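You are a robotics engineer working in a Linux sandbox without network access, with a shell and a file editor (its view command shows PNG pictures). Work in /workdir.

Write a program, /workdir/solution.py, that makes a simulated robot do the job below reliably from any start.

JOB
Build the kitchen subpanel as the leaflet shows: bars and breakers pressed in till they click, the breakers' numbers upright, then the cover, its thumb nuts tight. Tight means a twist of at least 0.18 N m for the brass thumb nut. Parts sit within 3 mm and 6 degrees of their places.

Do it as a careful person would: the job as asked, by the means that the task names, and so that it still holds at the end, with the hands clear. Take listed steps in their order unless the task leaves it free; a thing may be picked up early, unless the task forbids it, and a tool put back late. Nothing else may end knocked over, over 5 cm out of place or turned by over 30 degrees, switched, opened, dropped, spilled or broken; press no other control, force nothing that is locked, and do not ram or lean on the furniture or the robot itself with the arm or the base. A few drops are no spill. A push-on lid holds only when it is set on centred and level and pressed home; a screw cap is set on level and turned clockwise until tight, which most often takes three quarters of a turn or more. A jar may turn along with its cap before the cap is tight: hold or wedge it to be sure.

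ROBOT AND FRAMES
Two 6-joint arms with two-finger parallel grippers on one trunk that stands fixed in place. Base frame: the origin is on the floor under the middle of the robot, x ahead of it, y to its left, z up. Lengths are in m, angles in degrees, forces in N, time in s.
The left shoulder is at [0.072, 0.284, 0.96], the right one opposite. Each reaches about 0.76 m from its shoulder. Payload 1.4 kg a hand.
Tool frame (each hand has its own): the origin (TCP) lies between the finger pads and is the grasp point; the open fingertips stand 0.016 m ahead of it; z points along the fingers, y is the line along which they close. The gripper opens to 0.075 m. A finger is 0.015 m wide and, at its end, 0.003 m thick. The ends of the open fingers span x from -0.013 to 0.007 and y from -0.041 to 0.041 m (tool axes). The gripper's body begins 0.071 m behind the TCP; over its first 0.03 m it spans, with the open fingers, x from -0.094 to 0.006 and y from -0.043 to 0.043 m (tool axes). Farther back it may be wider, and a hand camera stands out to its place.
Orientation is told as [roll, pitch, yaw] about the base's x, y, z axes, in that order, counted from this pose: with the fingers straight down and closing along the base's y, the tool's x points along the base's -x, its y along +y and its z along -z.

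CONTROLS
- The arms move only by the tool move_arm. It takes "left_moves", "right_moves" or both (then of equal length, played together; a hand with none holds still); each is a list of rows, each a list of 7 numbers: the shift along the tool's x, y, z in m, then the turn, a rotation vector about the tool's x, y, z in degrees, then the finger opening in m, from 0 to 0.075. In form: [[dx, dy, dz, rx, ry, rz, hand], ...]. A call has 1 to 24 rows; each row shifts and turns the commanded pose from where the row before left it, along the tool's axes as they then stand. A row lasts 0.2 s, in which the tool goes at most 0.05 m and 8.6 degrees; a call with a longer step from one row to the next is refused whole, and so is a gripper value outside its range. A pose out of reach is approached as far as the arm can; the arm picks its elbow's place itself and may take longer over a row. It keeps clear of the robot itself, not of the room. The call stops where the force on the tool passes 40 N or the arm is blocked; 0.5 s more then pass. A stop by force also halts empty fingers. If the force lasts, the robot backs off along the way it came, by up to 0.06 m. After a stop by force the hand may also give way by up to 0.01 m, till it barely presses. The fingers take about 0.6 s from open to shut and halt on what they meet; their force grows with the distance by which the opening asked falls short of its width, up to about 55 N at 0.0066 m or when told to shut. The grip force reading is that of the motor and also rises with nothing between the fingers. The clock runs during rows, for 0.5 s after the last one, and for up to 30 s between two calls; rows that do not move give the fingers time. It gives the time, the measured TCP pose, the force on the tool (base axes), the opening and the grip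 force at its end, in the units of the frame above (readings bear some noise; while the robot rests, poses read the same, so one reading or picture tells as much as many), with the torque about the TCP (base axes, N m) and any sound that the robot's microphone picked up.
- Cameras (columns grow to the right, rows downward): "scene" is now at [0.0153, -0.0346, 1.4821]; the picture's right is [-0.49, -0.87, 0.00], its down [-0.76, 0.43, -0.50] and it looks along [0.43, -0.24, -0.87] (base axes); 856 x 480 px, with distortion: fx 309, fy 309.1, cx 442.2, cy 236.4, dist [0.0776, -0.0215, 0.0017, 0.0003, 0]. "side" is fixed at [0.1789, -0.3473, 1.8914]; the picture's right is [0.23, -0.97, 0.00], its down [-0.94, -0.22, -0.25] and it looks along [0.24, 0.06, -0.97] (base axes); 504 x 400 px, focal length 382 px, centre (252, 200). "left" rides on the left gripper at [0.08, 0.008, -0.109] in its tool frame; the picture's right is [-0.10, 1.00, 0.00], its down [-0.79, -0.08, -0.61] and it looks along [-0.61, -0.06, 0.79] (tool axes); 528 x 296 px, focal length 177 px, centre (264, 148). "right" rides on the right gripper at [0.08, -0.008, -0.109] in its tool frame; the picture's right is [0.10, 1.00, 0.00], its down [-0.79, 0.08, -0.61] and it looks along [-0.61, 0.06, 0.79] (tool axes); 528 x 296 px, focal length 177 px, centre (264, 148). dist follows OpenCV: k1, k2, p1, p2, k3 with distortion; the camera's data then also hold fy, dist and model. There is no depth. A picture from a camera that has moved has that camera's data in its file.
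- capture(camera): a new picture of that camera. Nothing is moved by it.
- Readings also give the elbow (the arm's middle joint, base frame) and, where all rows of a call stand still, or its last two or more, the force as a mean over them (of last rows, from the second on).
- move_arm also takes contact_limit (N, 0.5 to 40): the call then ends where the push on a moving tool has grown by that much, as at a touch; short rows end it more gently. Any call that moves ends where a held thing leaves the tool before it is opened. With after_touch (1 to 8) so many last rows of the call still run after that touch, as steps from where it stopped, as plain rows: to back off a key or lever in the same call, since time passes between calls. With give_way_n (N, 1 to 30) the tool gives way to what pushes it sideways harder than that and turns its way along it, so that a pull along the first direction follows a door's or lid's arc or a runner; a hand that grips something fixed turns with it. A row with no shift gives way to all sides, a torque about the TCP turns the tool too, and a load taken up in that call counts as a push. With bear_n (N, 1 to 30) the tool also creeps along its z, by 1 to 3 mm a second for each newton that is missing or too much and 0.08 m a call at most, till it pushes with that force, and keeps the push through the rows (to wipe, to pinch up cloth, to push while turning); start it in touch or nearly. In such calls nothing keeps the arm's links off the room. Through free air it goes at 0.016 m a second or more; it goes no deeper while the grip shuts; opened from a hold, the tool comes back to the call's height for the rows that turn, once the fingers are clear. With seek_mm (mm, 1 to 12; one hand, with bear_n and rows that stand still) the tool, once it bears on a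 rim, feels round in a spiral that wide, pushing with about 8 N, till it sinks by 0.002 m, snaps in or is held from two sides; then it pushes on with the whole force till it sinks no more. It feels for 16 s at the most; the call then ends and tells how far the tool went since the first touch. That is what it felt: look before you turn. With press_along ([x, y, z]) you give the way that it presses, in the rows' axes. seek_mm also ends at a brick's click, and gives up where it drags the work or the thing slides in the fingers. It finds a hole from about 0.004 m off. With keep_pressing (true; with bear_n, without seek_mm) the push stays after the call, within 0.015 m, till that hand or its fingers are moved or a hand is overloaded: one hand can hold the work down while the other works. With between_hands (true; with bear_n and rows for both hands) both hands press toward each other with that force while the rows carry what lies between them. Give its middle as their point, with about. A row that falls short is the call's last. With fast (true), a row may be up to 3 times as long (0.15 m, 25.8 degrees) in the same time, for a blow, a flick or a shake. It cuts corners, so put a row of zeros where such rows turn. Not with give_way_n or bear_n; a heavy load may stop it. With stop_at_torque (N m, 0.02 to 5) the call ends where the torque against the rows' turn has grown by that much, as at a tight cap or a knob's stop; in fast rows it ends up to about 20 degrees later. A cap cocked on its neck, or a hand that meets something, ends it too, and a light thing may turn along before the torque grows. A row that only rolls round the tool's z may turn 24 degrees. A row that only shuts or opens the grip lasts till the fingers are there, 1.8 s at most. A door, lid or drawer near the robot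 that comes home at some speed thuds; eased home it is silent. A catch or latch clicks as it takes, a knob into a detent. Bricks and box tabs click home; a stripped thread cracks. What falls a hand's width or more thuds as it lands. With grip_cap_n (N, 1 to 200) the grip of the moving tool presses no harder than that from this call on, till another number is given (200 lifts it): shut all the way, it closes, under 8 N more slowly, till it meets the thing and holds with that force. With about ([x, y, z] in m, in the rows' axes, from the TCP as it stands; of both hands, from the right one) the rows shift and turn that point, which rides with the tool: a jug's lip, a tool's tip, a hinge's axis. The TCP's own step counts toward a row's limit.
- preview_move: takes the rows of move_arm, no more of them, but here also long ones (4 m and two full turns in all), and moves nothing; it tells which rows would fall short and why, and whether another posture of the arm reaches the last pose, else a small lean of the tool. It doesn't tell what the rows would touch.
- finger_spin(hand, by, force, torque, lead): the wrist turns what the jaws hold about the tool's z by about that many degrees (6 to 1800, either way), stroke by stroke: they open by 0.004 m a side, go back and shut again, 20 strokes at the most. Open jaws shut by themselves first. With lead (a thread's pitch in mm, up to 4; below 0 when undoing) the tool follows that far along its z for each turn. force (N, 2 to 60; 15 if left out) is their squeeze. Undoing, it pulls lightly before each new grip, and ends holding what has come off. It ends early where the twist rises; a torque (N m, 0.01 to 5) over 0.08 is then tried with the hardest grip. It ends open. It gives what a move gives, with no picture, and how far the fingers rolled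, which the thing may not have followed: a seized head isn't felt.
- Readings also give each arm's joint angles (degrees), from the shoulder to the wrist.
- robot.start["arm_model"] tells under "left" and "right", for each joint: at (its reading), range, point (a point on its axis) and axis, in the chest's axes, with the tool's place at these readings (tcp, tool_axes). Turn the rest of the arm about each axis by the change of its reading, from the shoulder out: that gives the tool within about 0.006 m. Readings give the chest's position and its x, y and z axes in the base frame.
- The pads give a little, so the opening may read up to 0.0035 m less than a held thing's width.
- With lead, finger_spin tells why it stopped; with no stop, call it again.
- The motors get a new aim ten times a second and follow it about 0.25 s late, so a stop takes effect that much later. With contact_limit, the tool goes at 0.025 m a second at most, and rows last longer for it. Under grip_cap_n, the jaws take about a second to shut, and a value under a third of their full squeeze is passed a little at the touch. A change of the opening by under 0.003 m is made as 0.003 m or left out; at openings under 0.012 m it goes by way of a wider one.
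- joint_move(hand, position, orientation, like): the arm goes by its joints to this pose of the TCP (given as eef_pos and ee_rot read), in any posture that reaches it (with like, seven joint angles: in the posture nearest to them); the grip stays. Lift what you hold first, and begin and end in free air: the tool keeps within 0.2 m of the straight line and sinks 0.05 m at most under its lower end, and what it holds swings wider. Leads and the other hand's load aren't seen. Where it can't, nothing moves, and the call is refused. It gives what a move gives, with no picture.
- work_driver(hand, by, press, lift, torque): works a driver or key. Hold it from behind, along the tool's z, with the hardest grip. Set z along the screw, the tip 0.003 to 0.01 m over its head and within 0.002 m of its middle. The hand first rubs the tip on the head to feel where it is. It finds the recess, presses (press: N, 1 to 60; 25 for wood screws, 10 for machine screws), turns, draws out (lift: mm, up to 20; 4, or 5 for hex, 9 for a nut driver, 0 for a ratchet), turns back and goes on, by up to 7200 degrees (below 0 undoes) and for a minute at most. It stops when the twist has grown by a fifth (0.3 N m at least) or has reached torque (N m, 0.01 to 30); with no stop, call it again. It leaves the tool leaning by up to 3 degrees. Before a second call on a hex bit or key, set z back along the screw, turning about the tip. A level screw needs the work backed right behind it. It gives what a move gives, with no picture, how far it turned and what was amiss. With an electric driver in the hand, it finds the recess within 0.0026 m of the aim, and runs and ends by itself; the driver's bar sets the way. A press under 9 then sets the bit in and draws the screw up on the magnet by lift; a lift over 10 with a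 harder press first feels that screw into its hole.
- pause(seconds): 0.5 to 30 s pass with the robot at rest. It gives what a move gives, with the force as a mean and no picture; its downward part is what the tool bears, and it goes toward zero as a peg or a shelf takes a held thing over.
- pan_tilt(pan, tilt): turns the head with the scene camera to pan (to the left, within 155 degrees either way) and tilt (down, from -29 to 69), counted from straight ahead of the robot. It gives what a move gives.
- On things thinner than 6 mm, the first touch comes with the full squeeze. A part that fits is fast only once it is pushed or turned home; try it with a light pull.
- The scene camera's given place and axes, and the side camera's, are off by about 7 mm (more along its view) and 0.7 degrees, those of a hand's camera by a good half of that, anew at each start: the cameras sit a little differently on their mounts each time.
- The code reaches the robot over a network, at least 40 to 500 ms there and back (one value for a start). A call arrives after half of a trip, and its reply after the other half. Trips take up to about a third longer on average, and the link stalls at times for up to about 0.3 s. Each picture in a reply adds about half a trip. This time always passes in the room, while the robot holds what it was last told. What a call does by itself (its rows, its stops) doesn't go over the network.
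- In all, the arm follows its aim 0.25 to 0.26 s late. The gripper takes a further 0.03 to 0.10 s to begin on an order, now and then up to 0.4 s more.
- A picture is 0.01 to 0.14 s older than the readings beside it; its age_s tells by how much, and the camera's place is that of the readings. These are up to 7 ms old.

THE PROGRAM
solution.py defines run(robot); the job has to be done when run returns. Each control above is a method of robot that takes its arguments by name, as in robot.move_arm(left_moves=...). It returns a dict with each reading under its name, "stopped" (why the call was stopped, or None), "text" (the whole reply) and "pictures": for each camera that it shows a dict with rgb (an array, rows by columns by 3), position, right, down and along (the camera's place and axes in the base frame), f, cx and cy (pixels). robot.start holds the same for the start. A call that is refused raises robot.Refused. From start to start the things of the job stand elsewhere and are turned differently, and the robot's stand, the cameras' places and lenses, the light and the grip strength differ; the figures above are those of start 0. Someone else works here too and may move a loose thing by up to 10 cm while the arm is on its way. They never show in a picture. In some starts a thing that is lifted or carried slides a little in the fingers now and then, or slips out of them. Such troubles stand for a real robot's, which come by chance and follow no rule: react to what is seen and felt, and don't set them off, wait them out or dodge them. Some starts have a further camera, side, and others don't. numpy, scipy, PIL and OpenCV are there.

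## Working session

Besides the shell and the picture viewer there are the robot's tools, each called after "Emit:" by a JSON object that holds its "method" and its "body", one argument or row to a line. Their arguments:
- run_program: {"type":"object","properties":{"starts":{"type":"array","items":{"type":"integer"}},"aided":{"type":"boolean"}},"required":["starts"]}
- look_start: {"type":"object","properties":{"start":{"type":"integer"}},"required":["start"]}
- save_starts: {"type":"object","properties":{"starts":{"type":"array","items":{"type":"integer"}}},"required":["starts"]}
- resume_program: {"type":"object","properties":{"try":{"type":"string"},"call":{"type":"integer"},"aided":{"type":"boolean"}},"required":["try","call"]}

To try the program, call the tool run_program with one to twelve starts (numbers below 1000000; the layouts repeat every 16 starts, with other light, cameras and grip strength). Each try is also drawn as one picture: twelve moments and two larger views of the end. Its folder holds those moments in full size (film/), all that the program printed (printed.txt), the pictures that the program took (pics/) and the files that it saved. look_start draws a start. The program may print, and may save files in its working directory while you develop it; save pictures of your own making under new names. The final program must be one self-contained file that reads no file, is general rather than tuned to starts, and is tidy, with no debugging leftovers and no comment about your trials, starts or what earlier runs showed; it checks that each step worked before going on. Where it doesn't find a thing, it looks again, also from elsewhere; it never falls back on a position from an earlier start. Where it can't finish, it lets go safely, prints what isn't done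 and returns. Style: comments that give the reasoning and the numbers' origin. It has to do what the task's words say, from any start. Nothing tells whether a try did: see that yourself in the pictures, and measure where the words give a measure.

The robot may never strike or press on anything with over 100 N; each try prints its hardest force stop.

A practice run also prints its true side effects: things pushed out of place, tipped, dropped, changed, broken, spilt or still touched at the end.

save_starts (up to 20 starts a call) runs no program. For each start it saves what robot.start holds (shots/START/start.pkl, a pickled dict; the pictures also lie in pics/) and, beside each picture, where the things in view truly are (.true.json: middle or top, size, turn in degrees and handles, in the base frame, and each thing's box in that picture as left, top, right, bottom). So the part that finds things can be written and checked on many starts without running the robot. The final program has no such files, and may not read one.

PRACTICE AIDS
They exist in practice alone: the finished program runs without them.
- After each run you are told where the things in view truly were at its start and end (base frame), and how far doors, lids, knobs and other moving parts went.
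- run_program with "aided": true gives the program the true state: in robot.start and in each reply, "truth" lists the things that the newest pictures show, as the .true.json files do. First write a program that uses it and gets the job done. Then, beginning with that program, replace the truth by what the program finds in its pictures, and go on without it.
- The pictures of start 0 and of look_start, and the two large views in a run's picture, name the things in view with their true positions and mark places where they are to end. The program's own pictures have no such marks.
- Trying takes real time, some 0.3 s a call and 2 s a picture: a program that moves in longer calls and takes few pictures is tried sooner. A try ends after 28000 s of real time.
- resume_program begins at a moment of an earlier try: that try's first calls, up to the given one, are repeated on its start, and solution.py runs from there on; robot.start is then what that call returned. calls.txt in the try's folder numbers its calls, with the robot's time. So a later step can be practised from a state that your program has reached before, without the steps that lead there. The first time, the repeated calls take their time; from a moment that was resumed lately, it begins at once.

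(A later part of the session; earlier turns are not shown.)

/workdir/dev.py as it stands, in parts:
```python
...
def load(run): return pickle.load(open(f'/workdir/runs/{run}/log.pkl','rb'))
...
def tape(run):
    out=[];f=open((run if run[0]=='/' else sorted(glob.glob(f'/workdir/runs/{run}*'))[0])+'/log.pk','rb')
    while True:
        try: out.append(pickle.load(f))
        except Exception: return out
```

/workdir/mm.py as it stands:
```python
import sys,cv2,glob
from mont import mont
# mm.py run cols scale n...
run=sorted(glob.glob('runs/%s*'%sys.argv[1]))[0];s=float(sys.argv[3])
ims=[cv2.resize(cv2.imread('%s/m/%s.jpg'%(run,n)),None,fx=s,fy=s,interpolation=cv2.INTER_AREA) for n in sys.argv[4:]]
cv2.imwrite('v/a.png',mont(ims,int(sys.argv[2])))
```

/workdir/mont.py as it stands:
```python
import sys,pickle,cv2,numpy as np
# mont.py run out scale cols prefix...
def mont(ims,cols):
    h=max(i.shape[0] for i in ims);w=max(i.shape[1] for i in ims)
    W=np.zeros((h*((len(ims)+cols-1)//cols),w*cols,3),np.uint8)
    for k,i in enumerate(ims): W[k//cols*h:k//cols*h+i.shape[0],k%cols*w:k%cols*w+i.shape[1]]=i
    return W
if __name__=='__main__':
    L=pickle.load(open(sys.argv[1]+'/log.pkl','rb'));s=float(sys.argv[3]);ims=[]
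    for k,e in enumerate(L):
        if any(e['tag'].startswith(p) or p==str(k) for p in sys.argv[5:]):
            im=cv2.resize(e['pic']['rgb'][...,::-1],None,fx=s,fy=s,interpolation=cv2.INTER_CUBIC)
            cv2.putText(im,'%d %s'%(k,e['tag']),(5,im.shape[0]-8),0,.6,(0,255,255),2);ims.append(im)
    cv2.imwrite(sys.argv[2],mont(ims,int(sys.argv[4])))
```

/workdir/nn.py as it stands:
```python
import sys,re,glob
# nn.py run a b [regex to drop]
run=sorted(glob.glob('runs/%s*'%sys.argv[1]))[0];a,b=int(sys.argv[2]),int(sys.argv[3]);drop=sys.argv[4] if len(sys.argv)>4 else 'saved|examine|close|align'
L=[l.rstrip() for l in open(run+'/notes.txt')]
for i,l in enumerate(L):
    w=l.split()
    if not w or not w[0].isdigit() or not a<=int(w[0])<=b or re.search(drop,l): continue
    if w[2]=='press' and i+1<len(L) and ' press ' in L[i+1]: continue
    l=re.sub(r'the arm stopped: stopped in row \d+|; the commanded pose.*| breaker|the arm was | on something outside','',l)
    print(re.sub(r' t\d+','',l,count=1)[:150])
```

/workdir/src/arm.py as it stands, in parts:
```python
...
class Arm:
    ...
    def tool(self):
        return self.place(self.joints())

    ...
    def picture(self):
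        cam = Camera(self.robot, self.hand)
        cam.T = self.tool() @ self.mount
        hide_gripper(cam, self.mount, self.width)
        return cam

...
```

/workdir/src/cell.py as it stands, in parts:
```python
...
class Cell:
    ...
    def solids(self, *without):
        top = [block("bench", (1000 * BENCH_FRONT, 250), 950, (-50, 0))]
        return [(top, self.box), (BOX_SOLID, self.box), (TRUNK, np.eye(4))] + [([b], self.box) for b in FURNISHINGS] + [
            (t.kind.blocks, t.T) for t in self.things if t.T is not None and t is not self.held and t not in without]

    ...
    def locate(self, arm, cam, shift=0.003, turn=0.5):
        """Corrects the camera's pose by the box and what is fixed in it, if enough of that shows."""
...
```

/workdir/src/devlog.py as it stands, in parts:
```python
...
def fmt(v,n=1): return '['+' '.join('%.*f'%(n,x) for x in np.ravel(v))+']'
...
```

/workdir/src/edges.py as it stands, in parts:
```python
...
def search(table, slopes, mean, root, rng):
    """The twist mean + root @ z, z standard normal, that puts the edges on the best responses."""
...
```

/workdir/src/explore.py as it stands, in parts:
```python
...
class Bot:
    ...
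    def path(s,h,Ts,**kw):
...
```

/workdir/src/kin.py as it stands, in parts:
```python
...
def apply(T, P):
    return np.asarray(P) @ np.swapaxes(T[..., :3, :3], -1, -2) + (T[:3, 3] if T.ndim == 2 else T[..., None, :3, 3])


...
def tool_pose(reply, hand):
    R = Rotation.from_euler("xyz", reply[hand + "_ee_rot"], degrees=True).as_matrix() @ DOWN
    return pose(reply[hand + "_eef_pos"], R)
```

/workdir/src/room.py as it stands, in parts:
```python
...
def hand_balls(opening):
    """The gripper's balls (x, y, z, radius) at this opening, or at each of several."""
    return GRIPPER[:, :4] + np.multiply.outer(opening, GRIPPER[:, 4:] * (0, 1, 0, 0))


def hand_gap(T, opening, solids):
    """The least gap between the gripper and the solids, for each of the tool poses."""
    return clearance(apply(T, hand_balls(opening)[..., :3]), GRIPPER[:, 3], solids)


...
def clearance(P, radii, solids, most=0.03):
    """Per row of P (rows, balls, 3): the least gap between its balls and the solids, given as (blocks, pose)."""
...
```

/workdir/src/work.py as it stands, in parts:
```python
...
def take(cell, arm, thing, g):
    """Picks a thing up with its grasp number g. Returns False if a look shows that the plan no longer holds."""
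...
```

```bash
cd /workdir && python nn.py 023_start12 144 174 'saved' | cut -c1-110; python tr.py 023_start12 146 175 | sed 's/ q .*//' | cut -c1-175
```

```text
144 gripped [0.7 -2.5 1.4 -0.1 1.7 -0.1] w 13.2 of 14.0, open 34
147 align [0.6 -0.5 0.6 -0.6 0.1 0.1] held 0.67 [0.8 0.1 1.2 0.0 0.5 0.2] 1316 0.61 [0.0 -2.6 -1.5]
151 align [-0.1 3.1 -1.3 1.9 0.2 -0.2] held 0.65 [-2.1 -0.1 3.2 -0.1 -2.3 -0.2] 1243 0.60 [-0.2 -0.1 0.1]
155 align [0.2 2.1 -1.4 1.3 0.2 0.2] held 0.53 [0.2 -0.0 -0.2 -0.0 0.2 0.0] 1236 0.59 [0.1 -0.3 -0.8]
159 align [-0.2 2.8 -1.4 1.1 0.7 0.5] held 0.62 [-0.4 -0.0 0.5 -0.0 -0.5 -0.0] 1219 0.59 [0.4 -0.9 -0.8]
163 align [-0.2 2.6 -2.0 0.1 1.3 0.5] held 0.62 [0.1 0.0 -0.1 0.0 0.2 -0.0] 1204 0.58 [-0.2 -0.3 -0.5]
167 align [-0.1 2.4 -2.3 -0.4 1.4 0.5] held 0.62 [0.1 0.0 -0.1 0.0 0.0 -0.0] 1201 0.58 [-0.0 -0.2 -0.0]
171 align [-0.2 2.9 -1.0 1.1 0.7 0.3] held 0.64 [-0.4 -0.0 0.5 -0.0 -0.5 0.0] 1223 0.58 [-0.3 1.3 0.7]
174 down [-0.1 2.8 7.8 0.6 -0.2 -0.0] [-0.7 2.8 6.4 0.7 0.1 0.0] [-0.2 3.1 8.1 0.8 -0.1 -0.0]
146 l 6 dcmd [11.39 4.04 -7.03 1.78 2.51 7.73] dq [11.06 2.89 -8.28 2.11 2.30 7.51] lag [-0.13 0.04 1.29 -0.02 0.38 0.45] dp [72.9 62.3 12.0]
148 l 2 dcmd [0.00 1.08 0.05 -0.65 -0.00 -0.00] dq [-0.06 0.40 0.86 -0.89 -0.00 0.16] lag [-0.07 0.72 0.48 0.22 0.38 0.30] dp [-2.0 0.7 -6.9]
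149 l 2 dcmd [0.00 -0.00 0.00 -0.48 0.00 -0.00] dq [-0.00 0.12 0.21 -0.11 -0.03 0.10] lag [-0.06 0.60 0.26 -0.15 0.41 0.20] dp [-1.0 0.5 -1.9]
150 l 2 dcmd [0.00 -0.00 0.00 -0.53 0.00 -0.83] dq [0.01 0.51 -0.22 -0.61 0.06 -0.51] lag [-0.07 0.09 0.48 -0.06 0.35 -0.13] dp [2.3 -1.0 -3.3]
152 l 2 dcmd [0.00 -0.00 0.00 -0.47 -1.40 -0.00] dq [0.01 -0.03 -0.17 -0.04 -0.34 -0.19] lag [-0.09 0.11 0.66 -0.50 -0.71 0.06] dp [0.6 -1.4 0.7]
153 l 2 dcmd [0.00 -0.00 0.00 -0.20 -0.39 0.90] dq [-0.04 -0.05 0.15 -0.14 -0.04 0.55] lag [-0.04 0.16 0.51 -0.56 -1.05 0.41] dp [-0.7 -0.4 -0.3]
154 l 2 dcmd [0.00 -0.00 0.00 -0.21 -0.33 0.00] dq [0.08 0.05 -0.02 -0.01 -0.14 0.02] lag [-0.13 0.11 0.53 -0.77 -1.25 0.39] dp [0.1 0.3 -0.4]
156 l 2 dcmd [0.00 -0.00 0.00 -0.25 -0.58 0.00] dq [0.12 -0.05 0.06 0.06 -0.42 0.00] lag [-0.25 0.16 0.47 -1.07 -1.40 0.39] dp [-0.5 0.1 -0.1]
157 l 2 dcmd [0.00 -0.00 0.00 -0.36 -0.46 0.01] dq [-0.12 0.02 -0.02 -0.00 0.00 0.02] lag [-0.13 0.14 0.49 -1.43 -1.86 0.38] dp [-0.5 -0.9 -0.1]
158 l 2 dcmd [0.00 -0.00 0.00 -0.35 -0.46 0.01] dq [0.16 0.05 -0.13 0.09 -0.50 0.06] lag [-0.29 0.09 0.63 -1.87 -1.82 0.33] dp [0.0 -0.1 -0.2]
160 l 2 dcmd [0.00 -0.00 0.00 -0.42 -0.67 0.01] dq [0.18 -0.06 0.08 -0.15 -0.52 0.05] lag [-0.46 0.14 0.55 -2.13 -1.97 0.28] dp [0.2 -0.2 -0.2]
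161 l 2 dcmd [0.00 -0.00 0.00 -0.30 -0.62 -0.81] dq [0.04 0.12 -0.20 0.18 -0.22 -0.33] lag [-0.50 0.02 0.75 -2.61 -2.37 -0.19] dp [0.0 -0.2 -0.3]
162 l 2 dcmd [0.00 -0.00 0.00 -0.33 -0.49 0.01] dq [0.11 -0.08 0.13 -0.14 -0.31 -0.10] lag [-0.62 0.10 0.62 -2.80 -2.55 -0.08] dp [0.2 0.0 -0.1]
164 l 2 dcmd [0.00 -0.00 0.00 -0.37 -0.58 0.01] dq [0.15 -0.08 0.06 -0.05 -0.45 -0.12] lag [-0.76 0.17 0.56 -3.11 -2.68 0.06] dp [0.1 -0.1 0.1]
165 l 2 dcmd [0.00 -0.00 0.00 -0.34 -0.51 0.01] dq [0.01 -0.04 0.08 -0.10 -0.08 -0.00] lag [-0.77 0.21 0.48 -3.34 -3.11 0.07] dp [0.0 -0.2 -0.1]
166 l 2 dcmd [0.00 -0.00 0.00 -0.31 -0.45 0.01] dq [-0.01 0.02 -0.07 0.04 0.01 0.11] lag [-0.76 0.18 0.55 -3.70 -3.57 -0.02] dp [0.0 -0.1 0.1]
168 l 2 dcmd [0.00 -0.00 0.00 -0.30 -0.55 -0.32] dq [0.06 -0.06 0.11 -0.08 -0.24 -0.25] lag [-0.82 0.24 0.44 -3.92 -3.88 -0.09] dp [0.0 -0.1 -0.1]
169 l 2 dcmd [-1.02 -0.08 0.03 -0.27 2.18 0.96] dq [-0.42 -0.05 0.09 -0.16 1.11 0.68] lag [-1.42 0.21 0.38 -4.03 -2.82 0.19] dp [-0.3 -0.6 0.6]
170 l 2 dcmd [-0.48 -0.04 0.02 -0.21 0.03 -0.83] dq [-0.22 -0.15 0.32 -0.24 0.40 -0.30] lag [-1.68 0.32 0.08 -4.00 -3.18 -0.35] dp [-0.3 -0.5 0.1]
172 l 2 dcmd [-0.09 -1.68 3.24 -3.38 -0.77 -0.10] dq [-0.05 -1.31 2.58 -2.30 0.09 -0.31] lag [-1.72 -0.05 0.73 -5.07 -4.04 -0.13] dp [-0.1 0.0 -0.2]
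173 l 5 dcmd [0.15 3.02 -0.32 0.45 -0.77 0.40] dq [-0.00 0.37 -0.40 0.33 -0.08 0.09] lag [-1.57 2.60 0.81 -4.96 -4.73 0.17] dp [-0.5 0.0 -1.4]
174 l 1 dcmd [0.06 -2.80 -0.32 1.08 1.58 -0.19] dq [-0.01 -0.23 0.07 0.05 0.19 -0.09] lag [-1.50 0.03 0.41 -3.93 -3.34 0.07] dp [0.4 0.3 1.7]
175 l 1 dcmd [0.07 -1.60 -0.28 0.41 -0.84 0.32] dq [-0.82 -0.15 -0.87 -1.32 -2.73 0.45] lag [-0.62 -1.42 1.01 -2.20 -1.45 -0.06] dp [0.3 -18.8 3.4]
```

```bash
cd /workdir && python mm.py 023_start12 2 0.9 147 151 171 219
```

```text
(no output)
```

View /workdir/v/a.png

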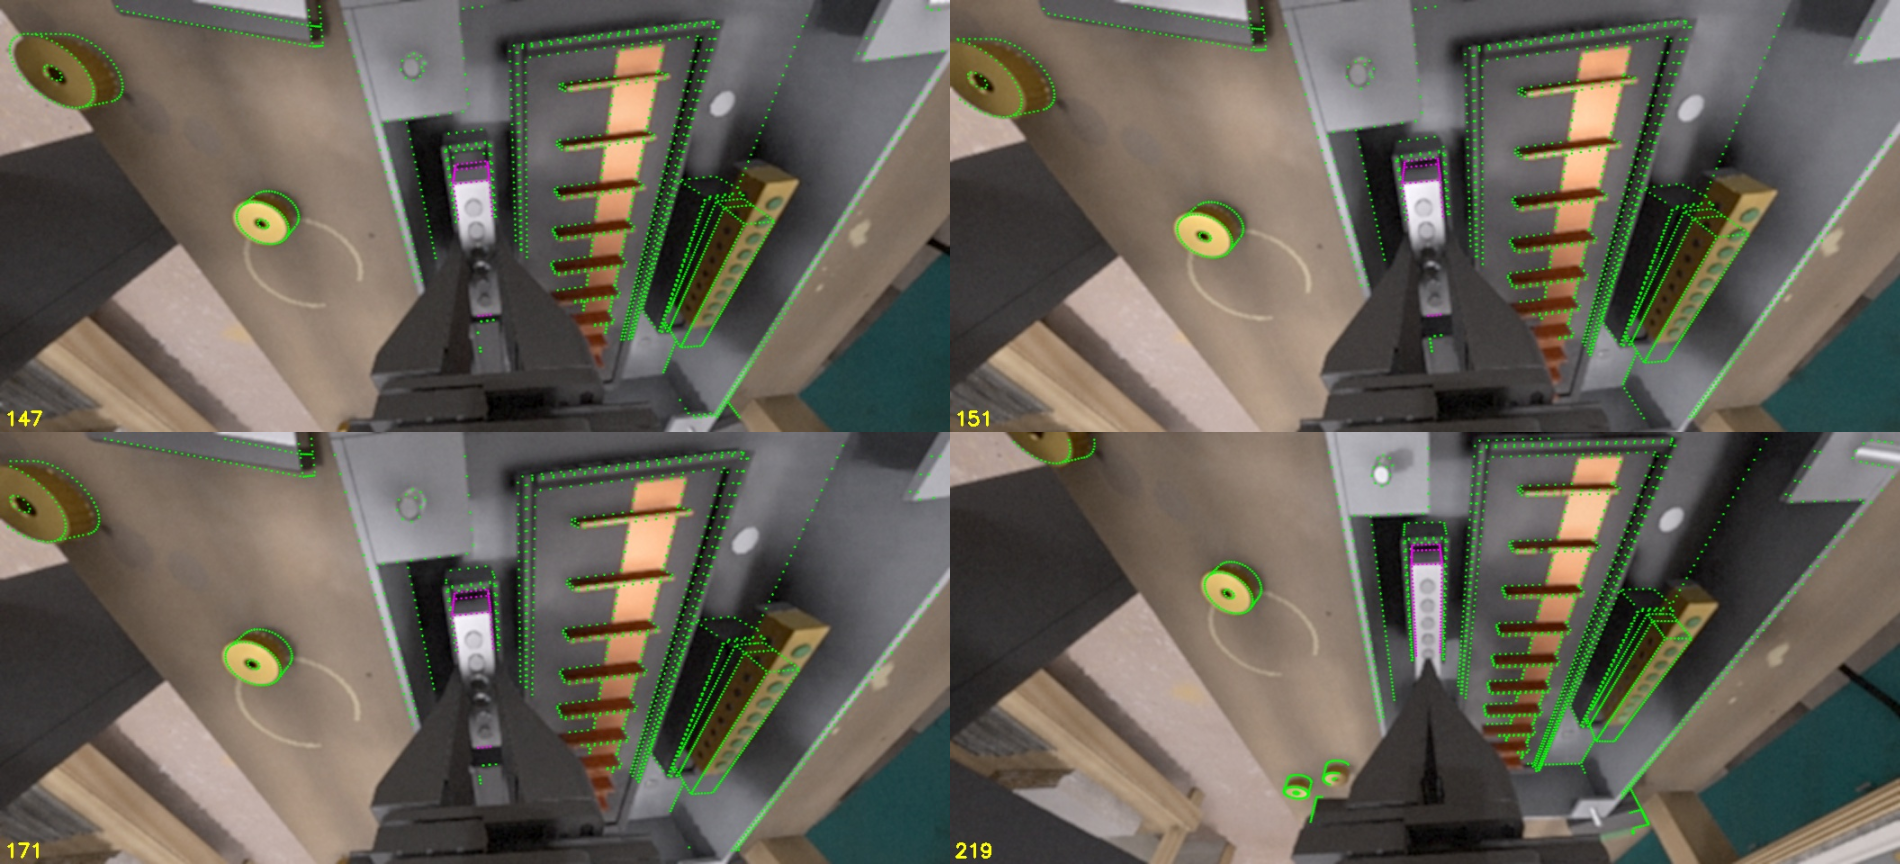

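```bash
cd /workdir && python nn.py 023_start2 38 204 'saved|examine|close' | cut -c1-120 | awk 'NR<=12 || /SETB|down|seated|press|plan|grip/'; echo; python nn.py 023_start5 30 95 'saved|examine|close' | cut -c1-120; ls runs/023_start2/m | sort -n | head -32 | tr '\n' ' '
```

```text
38 missing []
38 plan ground bar 4.1 U[394 -83]-rx20/25-U
45 gripped [-0.1 -0.1 -0.0 -0.3 -0.1 -0.5] w 13.4 of 14.0, open 34
49 align [1.9 -1.6 -3.6 -2.3 0.1 -1.3] held 0.92 [-0.6 -0.0 0.1 -0.6 1.4 -0.5] 1254 0.68 [0.6 1.2 1.1]
53 align [-1.0 -0.5 4.6 -2.4 0.8 -0.7] held 0.93 [-0.2 0.0 0.8 -0.2 0.4 -0.1] 1280 0.68 [-0.2 0.1 -0.0]
57 align [-0.4 -0.6 1.7 -3.7 0.4 -0.6] held 0.92 [-0.5 0.1 0.4 -0.0 1.1 -0.1] 1253 0.68 [-0.1 -0.2 0.4]
61 align [0.5 0.3 4.0 -4.0 0.8 -1.2] held 0.92 [-0.5 -0.0 0.2 0.0 0.7 0.1] 1281 0.69 [0.5 0.2 -0.0]
64 align [-0.4 -0.1 0.4 -1.7 0.8 -0.0] held 0.90 [-0.3 -0.1 0.3 -0.2 0.6 -0.0] 1241 0.68 [-0.1 -0.3 0.1]
67 down [1.4 0.6 9.4 -0.7 0.5 -0.5] [1.6 -1.2 6.9 -1.3 0.1 -0.4] [1.5 -1.2 8.9 -1.3 0.1 -0.4]
72 align [1.9 -1.7 5.7 -0.0 -0.6 0.3] held 0.92 [-0.1 -0.0 0.0 -0.1 0.2 0.1] 1261 0.68 [-0.0 0.6 -0.3]
76 align [-0.1 -0.9 1.1 -1.9 -0.2 -0.7] held 0.91 [-0.2 0.0 0.3 -0.2 0.3 -0.1] 1234 0.67 [-0.8 -0.4 -0.1]
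79 down [-1.2 -0.4 10.3 -0.8 0.3 -0.3] [-0.5 -3.5 6.6 -2.0 0.3 -0.5] [-0.6 -3.0 8.7 -2.5 1.0 -0.5]
107 down [-3.3 -0.6 14.5 -0.2 1.2 -0.7] [-1.3 -4.4 10.0 -1.7 0.9 -1.1] [-1.3 -4.4 12.6 -1.5 0.8 -1.2]
125 SETBACK ground bar  (right hand): the force on the tool passed its limit at 44 N (the readings are from after the st
133 down [3.7 0.5 5.0 0.3 -0.7 -0.3] [3.9 0.1 4.6 0.1 -0.8 -0.1] [4.5 0.5 5.4 0.2 -0.9 -0.1]
135 plan ground bar 4.2 U[398 -83]-rx20/25-U
143 gripped [-0.3 0.2 0.2 0.2 -0.1 0.5] w 13.4 of 14.0, open 34
153 down [2.2 2.6 8.4 0.2 -0.7 0.2] [2.7 -1.1 2.8 -1.0 -1.1 0.0] [4.0 -0.4 6.1 -0.6 -2.1 0.1]
161 down [4.2 1.3 9.8 0.4 -0.9 0.0] [5.3 -2.8 5.1 -1.1 -1.4 -0.0] [6.5 -2.7 8.3 -1.0 -1.9 -0.1]
177 down [1.7 1.3 11.0 -0.1 -0.6 -0.2] [1.9 -1.9 6.7 -1.4 -0.4 -0.2] [6.8 -0.4 16.7 -1.3 -1.2 -0.3]
189 down [4.3 1.6 15.2 0.6 -1.2 -0.1] [6.1 -2.7 10.2 -1.0 -1.7 -0.3] [7.3 -2.7 13.2 -0.9 -2.2 -0.4]
195 seated [-3.5 0.5 -1.8 0.5 -1.5 0.7] 0.48 cost 1.2 lean 42
200 press 8 [3.7 4.1 -6.0] [-0.6 -1.4 6.5] None 70 mm
203 SETBACK ground bar  (right hand): blocked (hand)
204 plan neutral bar 1.5 U[391 40]-lx10/10-U

38 missing []
38 plan ground bar 3.9 U[387 -72]-lx30/34-U
46 gripped [-1.2 -0.0 0.3 0.0 -0.1 0.2] w 13.6 of 14.0, open 34
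50 align [-0.0 2.6 -3.7 -0.9 -0.4 -0.4] held 0.78 [-0.2 -0.2 -0.1 -0.0 0.5 -0.2] 1516 0.58 [-1.9 -0.8 -2.3]
54 align [0.5 0.7 4.0 -1.9 0.1 0.0] held 0.76 [0.1 0.0 -0.2 -0.2 0.0 0.1] 1535 0.57 [-0.7 -0.2 -0.4]
58 align [0.3 0.7 4.1 -2.0 0.2 0.1] held 0.77 [-0.1 0.1 0.2 -0.0 -0.0 0.0] 1554 0.58 [0.2 0.0 -0.2]
62 align [0.6 -1.1 4.1 -0.0 -0.7 0.4] held 0.80 [-0.1 0.2 0.2 0.0 0.0 0.2] 1482 0.59 [-0.6 -0.3 1.1]
66 align [0.2 1.1 1.0 0.9 -1.1 -0.3] held 0.78 [0.1 -0.1 -0.3 -0.0 0.1 -0.1] 1453 0.58 [0.4 -0.2 -1.2]
69 down [1.1 -2.4 4.5 -0.1 -0.8 -0.1] [0.5 -3.3 1.7 -0.2 -0.3 -0.2] [1.1 -3.8 3.8 -0.4 -0.7 -0.3]
73 align [0.5 1.1 2.9 0.1 -0.6 -0.0] held 0.79 [-0.1 -0.1 0.2 0.1 0.1 -0.1] 1484 0.59 [-0.3 -0.7 -0.0]
76 down [4.0 -1.7 9.5 -0.5 -0.8 -0.0] [1.2 -0.3 1.5 -0.3 0.1 0.5] [1.6 -0.2 4.6 -0.3 -0.0 0.6]
81 seated [2.9 -0.6 1.3 -0.8 -3.9 -0.7] 0.80 cost 1.0 lean 41
89 press 20 [-3.6 -6.1 -6.8] [-5.0 5.1 20.6] None 147 mm
92 SETBACK ground bar  (left hand): blocked (hand)
93 ground bar FAILED
93 plan neutral bar 1.5 U[373 88]-lx10/10-U
41.jpg 49.jpg 53.jpg 57.jpg 61.jpg 64.jpg 72.jpg 76.jpg 84.jpg 88.jpg 92.jpg 96.jpg 100.jpg 104.jpg 112.jpg 116.jpg 120.jpg 124.jpg 130.jpg 138.jpg 147.jpg 150.jpg 158.jpg 166.jpg 170.jpg 174.jpg 182.jpg 186.jpg 195.jpg 208.jpg 218.jpg 222.jpg 
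```

```bash
cd /workdir && python tr.py 023_start2 48 68 | cut -c1-175; python mm.py 023_start2 2 0.9 64 104 124 195
```

```text
48 r 2 dcmd [0.00 -0.00 0.01 -1.20 -0.75 -0.02] dq [-0.03 0.43 -0.78 -1.10 -0.52 0.05] lag [0.19 0.82 -1.49 -0.31 0.54 0.13] dp [6.8 0.6 1.6] q 
50 r 2 dcmd [0.00 0.00 -0.01 0.01 1.27 1.30] dq [-0.11 0.30 -0.99 0.65 0.72 1.26] lag [0.30 0.52 -0.51 -0.95 1.09 0.17] dp [0.0 1.1 2.3] q 
51 r 2 dcmd [-0.00 0.00 -0.00 1.07 -0.00 -1.19] dq [-0.04 0.12 0.01 0.49 0.04 -0.78] lag [0.34 0.40 -0.52 -0.38 1.05 -0.24] dp [-1.3 -1.0 -2.0] q 
52 r 2 dcmd [0.00 0.00 0.00 0.00 -0.00 -0.49] dq [0.00 0.00 0.00 0.00 0.00 0.00] lag [0.34 0.40 -0.52 -0.38 1.05 -0.74] dp [0.0 0.0 0.0] q 
54 r 2 dcmd [0.00 0.00 0.00 -0.00 0.00 -0.65] dq [0.07 0.08 -0.27 0.41 0.19 -1.07] lag [0.27 0.32 -0.25 -0.78 0.86 -0.31] dp [-0.2 1.0 0.6] q 
55 r 2 dcmd [-0.00 0.00 -0.00 -0.60 -0.61 1.71] dq [-0.03 0.12 -0.04 -0.62 -0.46 1.13] lag [0.30 0.20 -0.21 -0.77 0.71 0.27] dp [1.9 -0.7 -0.7] q 
56 r 2 dcmd [-0.00 0.00 0.00 -0.00 0.00 0.91] dq [-0.02 0.05 0.38 -0.43 0.06 0.71] lag [0.32 0.15 -0.59 -0.34 0.65 0.47] dp [-0.9 -0.2 -2.2] q 
58 r 2 dcmd [-0.00 -0.00 0.00 0.00 0.00 -0.97] dq [0.02 -0.08 -0.10 0.26 -0.02 -0.09] lag [0.29 0.23 -0.49 -0.60 0.67 -0.41] dp [-0.2 0.1 1.0] q 
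59 r 2 dcmd [0.00 0.00 0.00 -0.00 -0.00 -0.40] dq [0.04 0.05 -0.17 0.13 -0.15 -0.39] lag [0.25 0.18 -0.32 -0.73 0.82 -0.42] dp [0.5 0.1 0.2] q 
60 r 2 dcmd [-0.00 -0.00 0.00 -0.00 0.90 -0.19] dq [-0.06 0.20 -0.46 0.31 0.49 -0.20] lag [0.32 -0.02 0.14 -1.04 1.23 -0.41] dp [0.2 0.7 0.8] q 
62 r 2 dcmd [0.00 -0.00 0.00 -0.00 -0.00 1.12] dq [0.13 0.08 -0.14 -0.02 0.31 0.54] lag [0.19 -0.10 0.28 -1.01 0.92 0.17] dp [-1.0 2.1 0.3] q 
63 r 2 dcmd [-1.49 0.09 2.37 -3.27 3.54 0.52] dq [-1.29 0.02 2.44 -3.26 3.00 0.60] lag [-0.01 -0.03 0.21 -1.02 1.46 0.09] dp [1.4 -5.6 -5.2] q 
65 r 2 dcmd [-0.34 1.62 3.06 -4.66 1.37 -0.79] dq [-0.14 -0.23 1.15 -1.70 0.60 -0.69] lag [-0.21 1.83 2.11 -3.98 2.23 -0.00] dp [1.3 0.3 -0.4] q 
66 r 5 dcmd [0.34 1.33 0.66 1.67 -2.50 0.96] dq [0.12 -0.10 0.54 -0.51 -0.63 0.40] lag [0.01 3.25 2.23 -1.80 0.37 0.56] dp [-0.5 -0.4 -2.3] q 
67 r 1 dcmd [0.15 -2.76 -2.45 1.09 0.74 -0.77] dq [-0.02 -0.22 -0.04 0.26 0.01 0.02] lag [0.18 0.72 -0.18 -0.97 1.10 -0.23] dp [0.0 -0.2 2.0] q 
68 r 1 dcmd [-0.55 -1.72 1.75 -1.31 1.78 0.43] dq [-0.44 -0.51 0.74 -0.70 2.02 0.16] lag [0.07 -0.50 0.83 -1.58 0.85 0.04] dp [-0.7 0.3 4.8] q 
```

View /workdir/v/a.png

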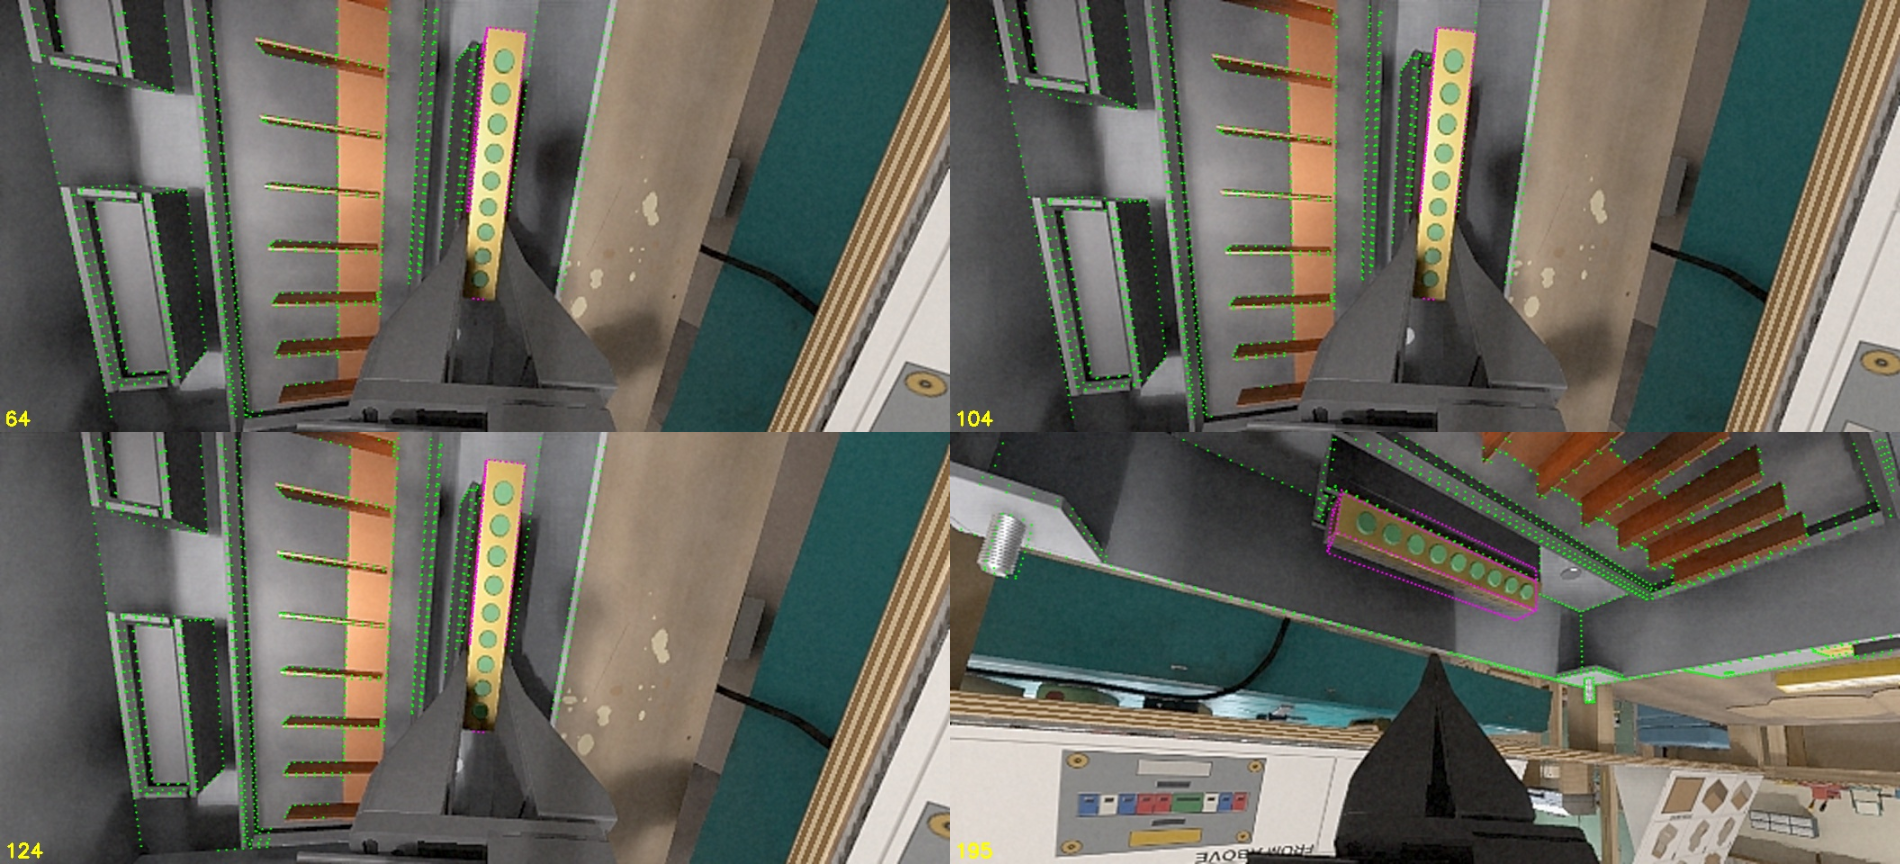

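```bash
cd /workdir && cat >> dev.py <<'E'
class Replay:
    def __init__(s,e): s.e=e
    def capture(s,camera): return dict(pictures={camera:s.e['pic']})
def relook(run,cellno,n,T=None):
    """cell, arm and located camera for picture n of a run"""
    import work
    C=pickle.load(open(sorted(glob.glob(f'/workdir/runs/{run}*'))[0]+f'/c/{cellno}.cell','rb'))
    e=[e for e in (T or tape(run)) if e['call']=='capture' and e['n']==n][0];arm=C.arms[e['cam']=='right']
    arm.robot=Replay(e);arm.take(e['last']);arm.fix=np.eye(4);cam=arm.picture();C.locate(arm,cam,.005,1)
    return C,arm,cam
E
cat > t1.py <<'E'
import sys,os;os.environ['OPENBLAS_NUM_THREADS']='1';sys.path[:0]=['/workdir/src','/workdir']
import dev
from work import *
zs=np.linspace(.016,-.072,89)
for run,c,ns in (('023_start2',38,(57,61,64,76,100,104,120,124)),('023_start2',135,(150,158,174,186)),('023_start12',60,(81,91,97,113)),('022',56,(84,99,107))):
    tp=dev.tape(run)
    for n in ns:
        try: C,arm,cam=dev.relook(run,c,n,tp)
        except IndexError: continue
        T=inv(C.box)@arm.tool();o=[]
        for hull in (0,1):
            th=np.interp(-zs,-FINGER[:,0],FINGER[:,3]) if not hull else np.interp(-zs,[-.016,.058,.072],[.0026,.029,.029])
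            x0=np.interp(-zs,-FINGER[:,0],FINGER[:,1])
            P=np.concatenate([np.c_[x0,s*(arm.width/2+th*f),zs] for s in(-1,1) for f in np.linspace(0,1,15)])
            g=clearance(apply(T,P)[:,None],np.zeros(1),[(BOX_SOLID,np.eye(4))]);o+=['%.1f'%(g.min()*1e3),fmt(P[g.argmin()]*1e3,0)]
        print(run,n,fmt(T[:3,3]*1e3),'lean',fmt(T[:3,2],2),*o,'balls %.1f'%(hand_gap(T[None],arm.width,[(BOX_SOLID,np.eye(4))])[0]*1e3))
E
python t1.py
```

```text
023_start2 57 [60.6 -27.6 62.1] lean [0.27 0.33 -0.91] 15.6 [-6 -9 16] 15.6 [-6 -9 16] balls 15.8
023_start2 61 [61.5 -26.8 64.4] lean [0.26 0.33 -0.91] 17.8 [-6 -9 16] 17.8 [-6 -9 16] balls 18.1
023_start2 64 [61.2 -28.5 59.3] lean [0.26 0.38 -0.89] 11.2 [-80 21 -58] 11.2 [-80 21 -58] balls 11.9
023_start2 76 [61.3 -29.4 59.1] lean [0.27 0.39 -0.88] 10.2 [-80 21 -58] 10.2 [-80 21 -58] balls 10.0
023_start2 100 [60.0 -29.5 63.6] lean [0.26 0.42 -0.87] 10.6 [-80 23 -58] 10.6 [-80 23 -58] balls 10.7
023_start2 104 [60.4 -29.6 63.4] lean [0.26 0.42 -0.87] 10.0 [-80 23 -58] 10.0 [-80 23 -58] balls 10.5
023_start2 120 [60.8 -29.9 65.1] lean [0.19 0.42 -0.89] 10.9 [-80 19 -58] 10.9 [-80 19 -58] balls 11.6
023_start2 124 [62.1 -29.7 65.6] lean [0.19 0.42 -0.89] 11.4 [-80 17 -58] 11.4 [-80 17 -58] balls 12.2
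023_start2 150 [61.4 -28.1 60.0] lean [0.26 0.34 -0.91] 13.5 [-6 -9 16] 13.5 [-6 -9 16] balls 13.7
023_start2 158 [60.9 -30.0 62.2] lean [0.27 0.37 -0.89] 14.9 [-80 21 -58] 14.9 [-80 21 -58] balls 14.2
023_start2 174 [60.6 -29.2 58.0] lean [0.28 0.38 -0.88] 10.6 [-80 25 -58] 10.6 [-80 25 -58] balls 9.8
023_start2 186 [61.9 -31.3 62.9] lean [0.27 0.43 -0.86] 9.3 [-79 21 -57] 9.3 [-79 21 -57] balls 8.8
023_start12 81 [60.5 -24.6 57.7] lean [0.29 0.29 -0.91] 11.1 [-6 -9 16] 11.1 [-6 -9 16] balls 11.4
023_start12 91 [60.7 -26.9 57.2] lean [0.27 0.29 -0.92] 10.7 [-6 -9 16] 10.7 [-6 -9 16] balls 10.9
023_start12 97 [61.3 -25.4 53.4] lean [0.28 0.27 -0.92] 6.8 [-6 -9 16] 6.8 [-6 -9 16] balls 7.1
023_start12 113 [61.8 -24.1 55.7] lean [0.29 0.19 -0.94] 9.3 [-6 -9 16] 9.3 [-6 -9 16] balls 9.6
022 84 [59.6 -25.4 58.2] lean [0.25 0.37 -0.90] 11.7 [-6 -9 16] 11.7 [-6 -9 16] balls 12.0
022 99 [60.5 -24.4 61.4] lean [0.24 0.38 -0.89] 15.0 [-6 -9 16] 15.0 [-6 -9 16] balls 15.2
022 107 [59.3 -25.3 57.9] lean [0.26 0.37 -0.89] 11.4 [-6 -9 16] 11.4 [-6 -9 16] balls 11.7
```

```bash
cd /workdir && cat > t1.py <<'E'
import sys,os;os.environ['OPENBLAS_NUM_THREADS']='1';sys.path[:0]=['/workdir/src','/workdir']
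import dev
from work import *
def pts(x,y,z): return np.stack(np.meshgrid(*[np.linspace(a,b,int(abs(b-a)/3)+2) for a,b in (x,y,z)]),-1).reshape(-1,3)/1e3
for run,c,ns in (('023_start2',38,(57,61,64,76,104,124)),('023_start2',135,(150,174,186)),('023_start12',60,(81,97,113)),('022',56,(84,107))):
    tp=dev.tape(run)
    for n in ns:
        C,arm,cam=dev.relook(run,c,n,tp)
        T=inv(C.box)@arm.tool();o=[]
        for P in (pts((-94,6),(-43,43),(-101,-71)),pts((-94,6),(-36,36),(-71,-58)),pts((-80,6),(-36,36),(-59,-58))):
            g=clearance(apply(T,P)[:,None],np.zeros(1),[(BOX_SOLID,np.eye(4))]);o+=['| %.1f'%(g.min()*1e3),fmt(P[g.argmin()]*1e3,0),fmt(apply(T,P[g.argmin()])*1e3,0)]
        print(run[4:],n,*o)
E
python t1.py; python - <<'E'
import cv2
a=cv2.imread('/workdir/runs/023_start2/film.png');print(a.shape)
import glob;print(sorted(glob.glob('/workdir/runs/023_start2/film/*'))[:3])
E
```

```text
start2 57 | 23.8 [-94 -43 -71] [11 -141 85] | 14.0 [-94 19 -58] [74 -135 91] | 20.0 [-80 19 -58] [72 -122 95]
start2 61 | 25.9 [-94 -43 -71] [11 -140 87] | 15.2 [-94 19 -58] [74 -135 92] | 21.3 [-80 19 -58] [73 -121 97]
start2 64 | 14.3 [-94 -43 -71] [13 -143 76] | 5.3 [-94 22 -58] [79 -137 83] | 11.2 [-80 22 -58] [77 -124 88]
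start2 76 | 12.4 [-94 -43 -71] [12 -144 74] | 5.3 [-91 22 -58] [77 -136 83] | 10.2 [-80 22 -58] [76 -126 87]
start2 104 | 12.9 [-94 -43 -71] [10 -144 75] | 5.6 [-91 24 -58] [78 -137 83] | 10.0 [-80 24 -58] [77 -127 88]
start2 124 | 19.4 [-94 16 -71] [75 -144 95] | 6.6 [-94 16 -58] [77 -139 83] | 11.5 [-80 16 -58] [75 -126 89]
start2 150 | 21.0 [-94 -43 -71] [11 -141 82] | 10.7 [-94 22 -58] [77 -136 88] | 16.6 [-80 22 -58] [75 -123 93]
start2 174 | 12.2 [-94 -43 -71] [9 -143 73] | 5.7 [-94 24 -58] [77 -138 82] | 10.6 [-80 24 -58] [76 -125 87]
start2 186 | 11.3 [-94 -43 -71] [14 -147 73] | 5.8 [-91 19 -58] [76 -138 82] | 9.4 [-80 19 -58] [75 -128 86]
start12 81 | 24.1 [-94 -43 -71] [7 -135 83] | 14.1 [-94 24 -58] [75 -132 92] | 21.2 [-80 24 -58] [74 -118 96]
start12 97 | 23.7 [-94 -43 -71] [9 -135 83] | 12.4 [-94 22 -58] [74 -131 89] | 19.7 [-80 22 -58] [73 -118 93]
start12 113 | 30.0 [-94 -43 -101] [-4 -135 120] | 23.0 [-94 24 -58] [73 -128 100] | 29.8 [-80 24 -58] [72 -114 103]
 84 | 16.9 [-94 -43 -71] [10 -139 77] | 5.7 [-94 24 -58] [78 -134 84] | 13.4 [-80 24 -58] [77 -121 89]
 107 | 16.8 [-94 -43 -71] [9 -138 76] | 5.7 [-94 24 -58] [77 -134 83] | 13.4 [-80 24 -58] [76 -121 88]
(1000, 1280, 3)
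['/workdir/runs/023_start2/film/00_0s.png', '/workdir/runs/023_start2/film/01_170s.png', '/workdir/runs/023_start2/film/02_616s.png']
```

```bash
cd /workdir && cat > t1.py <<'E'
import sys,os,re,glob,pickle;os.environ['OPENBLAS_NUM_THREADS']='1';sys.path[:0]=['/workdir/src','/workdir']
import dev
from work import *
rows=[]
for run in ('023_start2','023_start5','023_start12'):
    tp={e['n']:e for e in dev.tape(run)}
    for l in open(f'runs/{run}/notes.txt'):
        w=l.split()
        if len(w)>2 and w[2]=='plan': pl=l;c=int(w[0]);
        if len(w)>2 and w[2]=='gripped':
            miss=np.array(re.search(r'\[(.*?)\]',l)[1].split(),float);e=tp[int(w[0])];h='left' if 'left_moves' in e['kw'] else 'right'
            T=tool_pose(e['r'],h);C=pickle.load(open(f'runs/{run}/c/{c}.cell','rb'));a=C.arms[h=='right'];a.take(e['r']);a.fix=np.eye(4);T=a.tool()
            hs=[(apply(T,np.array(p)/1e3)[2]-BENCH)*1e3 for p in ((-6,0,16),(6,0,16),(-92,0,-52),(80,0,-112))]
            rows.append((T[2,:3]@miss[:3],run[4:],w[0],pl.split()[3],re.search(r'\]-(\w+)',pl)[1],'back' if T[2,0]>0 else 'front',fmt(hs,0),fmt(miss[:3])))
rows.sort(reverse=True);print(len(rows))
for r in rows[:14]: print('%.1f'%r[0],*r[1:])
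print(sorted((r[6].split()[2],r[4],'%.0f'%r[0]) for r in rows if int(r[6].split()[2])<22))
E
python t1.py
```

```text
187
17.2 start5 1458 red lx50 front [35 25 145 36] [-20.6 -5.2 -0.2]
14.6 start2 1322 blue ry30 front [73 67 175 139] [-7.3 1.1 -12.6]
12.3 start2 1160 blue rx40 front [20 12 128 57] [-16.2 -0.7 -2.0]
9.7 start12 329 green rx40 front [34 26 142 74] [-7.0 -1.2 -6.8]
9.6 start2 1253 blue ly30 front [65 58 168 126] [-13.0 -0.6 -3.1]
9.5 start2 976 red ly40 front [83 75 190 123] [-9.9 -3.9 -4.0]
9.5 start2 1070 blue rx30 back [7 13 22 161] [8.3 -0.3 -6.1]
7.8 start2 991 red ly40 front [83 75 191 117] [-8.3 -1.6 -2.9]
7.3 start5 1798 red ry40 front [63 55 171 103] [-10.5 -2.5 -0.5]
5.2 start5 1668 red ry30 front [60 54 163 123] [-8.5 -2.1 -0.8]
3.4 start5 1716 red ry30 front [58 52 161 123] [-4.6 -0.3 -1.2]
2.0 start12 255 neutral ly40 back [4 12 2 158] [1.5 5.1 -1.3]
1.9 start5 3118 white lx31 back [62 68 77 215] [1.2 -0.3 -1.5]
1.8 start5 2511 blue ry31 front [72 66 175 137] [-1.3 -0.3 -1.3]
[('10', 'lx50', '-0'), ('17', 'ry40', '-1'), ('18', 'lx30', '-1'), ('18', 'lz30', '-0'), ('18', 'ry40', '-0'), ('18', 'ry40', '-0'), ('18', 'ry40', '-0'), ('19', 'ry40', '1'), ('2', 'ly40', '2'), ('2', 'rx40', '0'), ('20', 'ry40', '2'), ('21', 'ly40', '0'), ('21', 'rz30', '-0'), ('4', 'rx50', '0')]
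```

```bash
cd /workdir && cat > t1.py <<'E'
import sys,os,re,glob,pickle;os.environ['OPENBLAS_NUM_THREADS']='1';sys.path[:0]=['/workdir/src','/workdir']
import dev
from work import *
ims=[]
for run,n in (('023_start5',1458),('023_start2',1160),('023_start12',329),('023_start2',1070)):
    tp=dev.tape(run);c=max(int(os.path.basename(f)[:-5]) for f in glob.glob(f'runs/{run}/c/*') if int(os.path.basename(f)[:-5])<n)
    p=max(e['n'] for e in tp if e['call']=='capture' and e['n']<n)
    C,arm,cam=dev.relook(run,c,p,tp);arm.take([e for e in tp if e['n']==n-1][0]['r']);T=arm.tool();B=hand_balls(arm.width);P=apply(T,B[:,:3])
    S=C.solids();o=[]
    for k,s in enumerate(S):
        g=clearance(P[:,None],np.zeros(1),[s],.08)-B[:,3];o.append((g.min(),k,B[g.argmin()]))
    o.sort(key=lambda r:r[0]);names=['bench','box','trunk']+['furn']*len(FURNISHINGS)+[t.name for t in C.things if t.T is not None]
    print(run,n,p,[(names[k],'%.0f'%(g*1e3),fmt(b*1e3,0)) for g,k,b in o[:3]]);ims.append(cv2.resize(cv2.imread(f'runs/{run}/m/{p}.jpg'),None,fx=.85,fy=.85))
cv2.imwrite('v/a.png',dev.mont(ims,2))
E
python t1.py; python tr.py 023_start12 322 329 | cut -c1-170
```

```text
023_start5 1458 1449 [('red breaker', '-3', '[4 31 15 1]'), ('bench', '21', '[4 31 15 1]'), ('thumb nut', '34', '[-1 37 -27 7]')]
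023_start2 1160 1152 [('blue breaker', '-5', '[-1 31 15 1]'), ('bench', '16', '[4 31 15 1]'), ('furn', '30', '[80 0 -112 25]')]
023_start12 329 322 [('green breaker', '-0', '[4 32 11 2]'), ('box', '9', '[80 0 -112 25]'), ('white breaker', '35', '[80 0 -112 25]')]
023_start2 1070 1063 [('blue breaker', '-2', '[4 -32 15 1]'), ('bench', '14', '[-6 32 15 1]'), ('furn', '26', '[-62 44 -55 14]')]
323 r 1 dcmd [0.00 0.00 0.00 0.00 0.00 0.00] dq [-0.02 0.02 -0.02 -0.12 0.01 -0.06] lag [-0.34 0.14 0.83 -2.49 0.77 -0.29] dp [0.5 0.1 -0.1] q 
324 r 4 dcmd [3.41 6.46 -3.34 -1.02 0.59 3.25] dq [2.81 6.37 -3.07 -0.52 0.94 3.56] lag [0.25 0.23 0.56 -3.00 0.41 -0.60] dp [-5.5 21.7 -29.7] q 
325 r 3 dcmd [0.34 2.66 1.67 -3.73 -0.87 -0.79] dq [0.47 1.13 0.52 -2.10 -0.10 -1.10] lag [0.12 1.76 1.71 -4.63 -0.36 -0.29] dp [-0.9 2.7 -10.3] q 
326 r 1 dcmd [-0.70 1.44 0.50 -1.65 -0.16 1.18] dq [-0.86 0.02 0.84 -0.91 1.75 -0.07] lag [0.28 3.18 1.37 -5.37 -2.27 0.95] dp [0.3 -1.2 -1.0] q 
327 r 1 dcmd [0.89 1.34 -0.96 -0.75 -1.97 0.90] dq [0.13 0.75 -1.20 1.25 -0.32 0.36] lag [1.04 3.77 1.62 -7.37 -3.92 1.50] dp [0.3 0.2 -0.8] q 
328 r 1 dcmd [0.50 0.83 1.17 -1.94 -1.66 0.61] dq [0.05 0.03 0.01 -0.02 -0.12 0.26] lag [1.48 4.57 2.77 -9.29 -5.45 1.85] dp [0.0 0.1 -0.4] q 
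329 r 1 dcmd [0.00 0.00 0.00 0.00 0.00 0.00] dq [0.36 0.89 1.08 -2.30 -1.22 1.10] lag [1.12 3.68 1.69 -6.99 -4.23 0.75] dp [-0.2 -0.8 -12.1] q 
```

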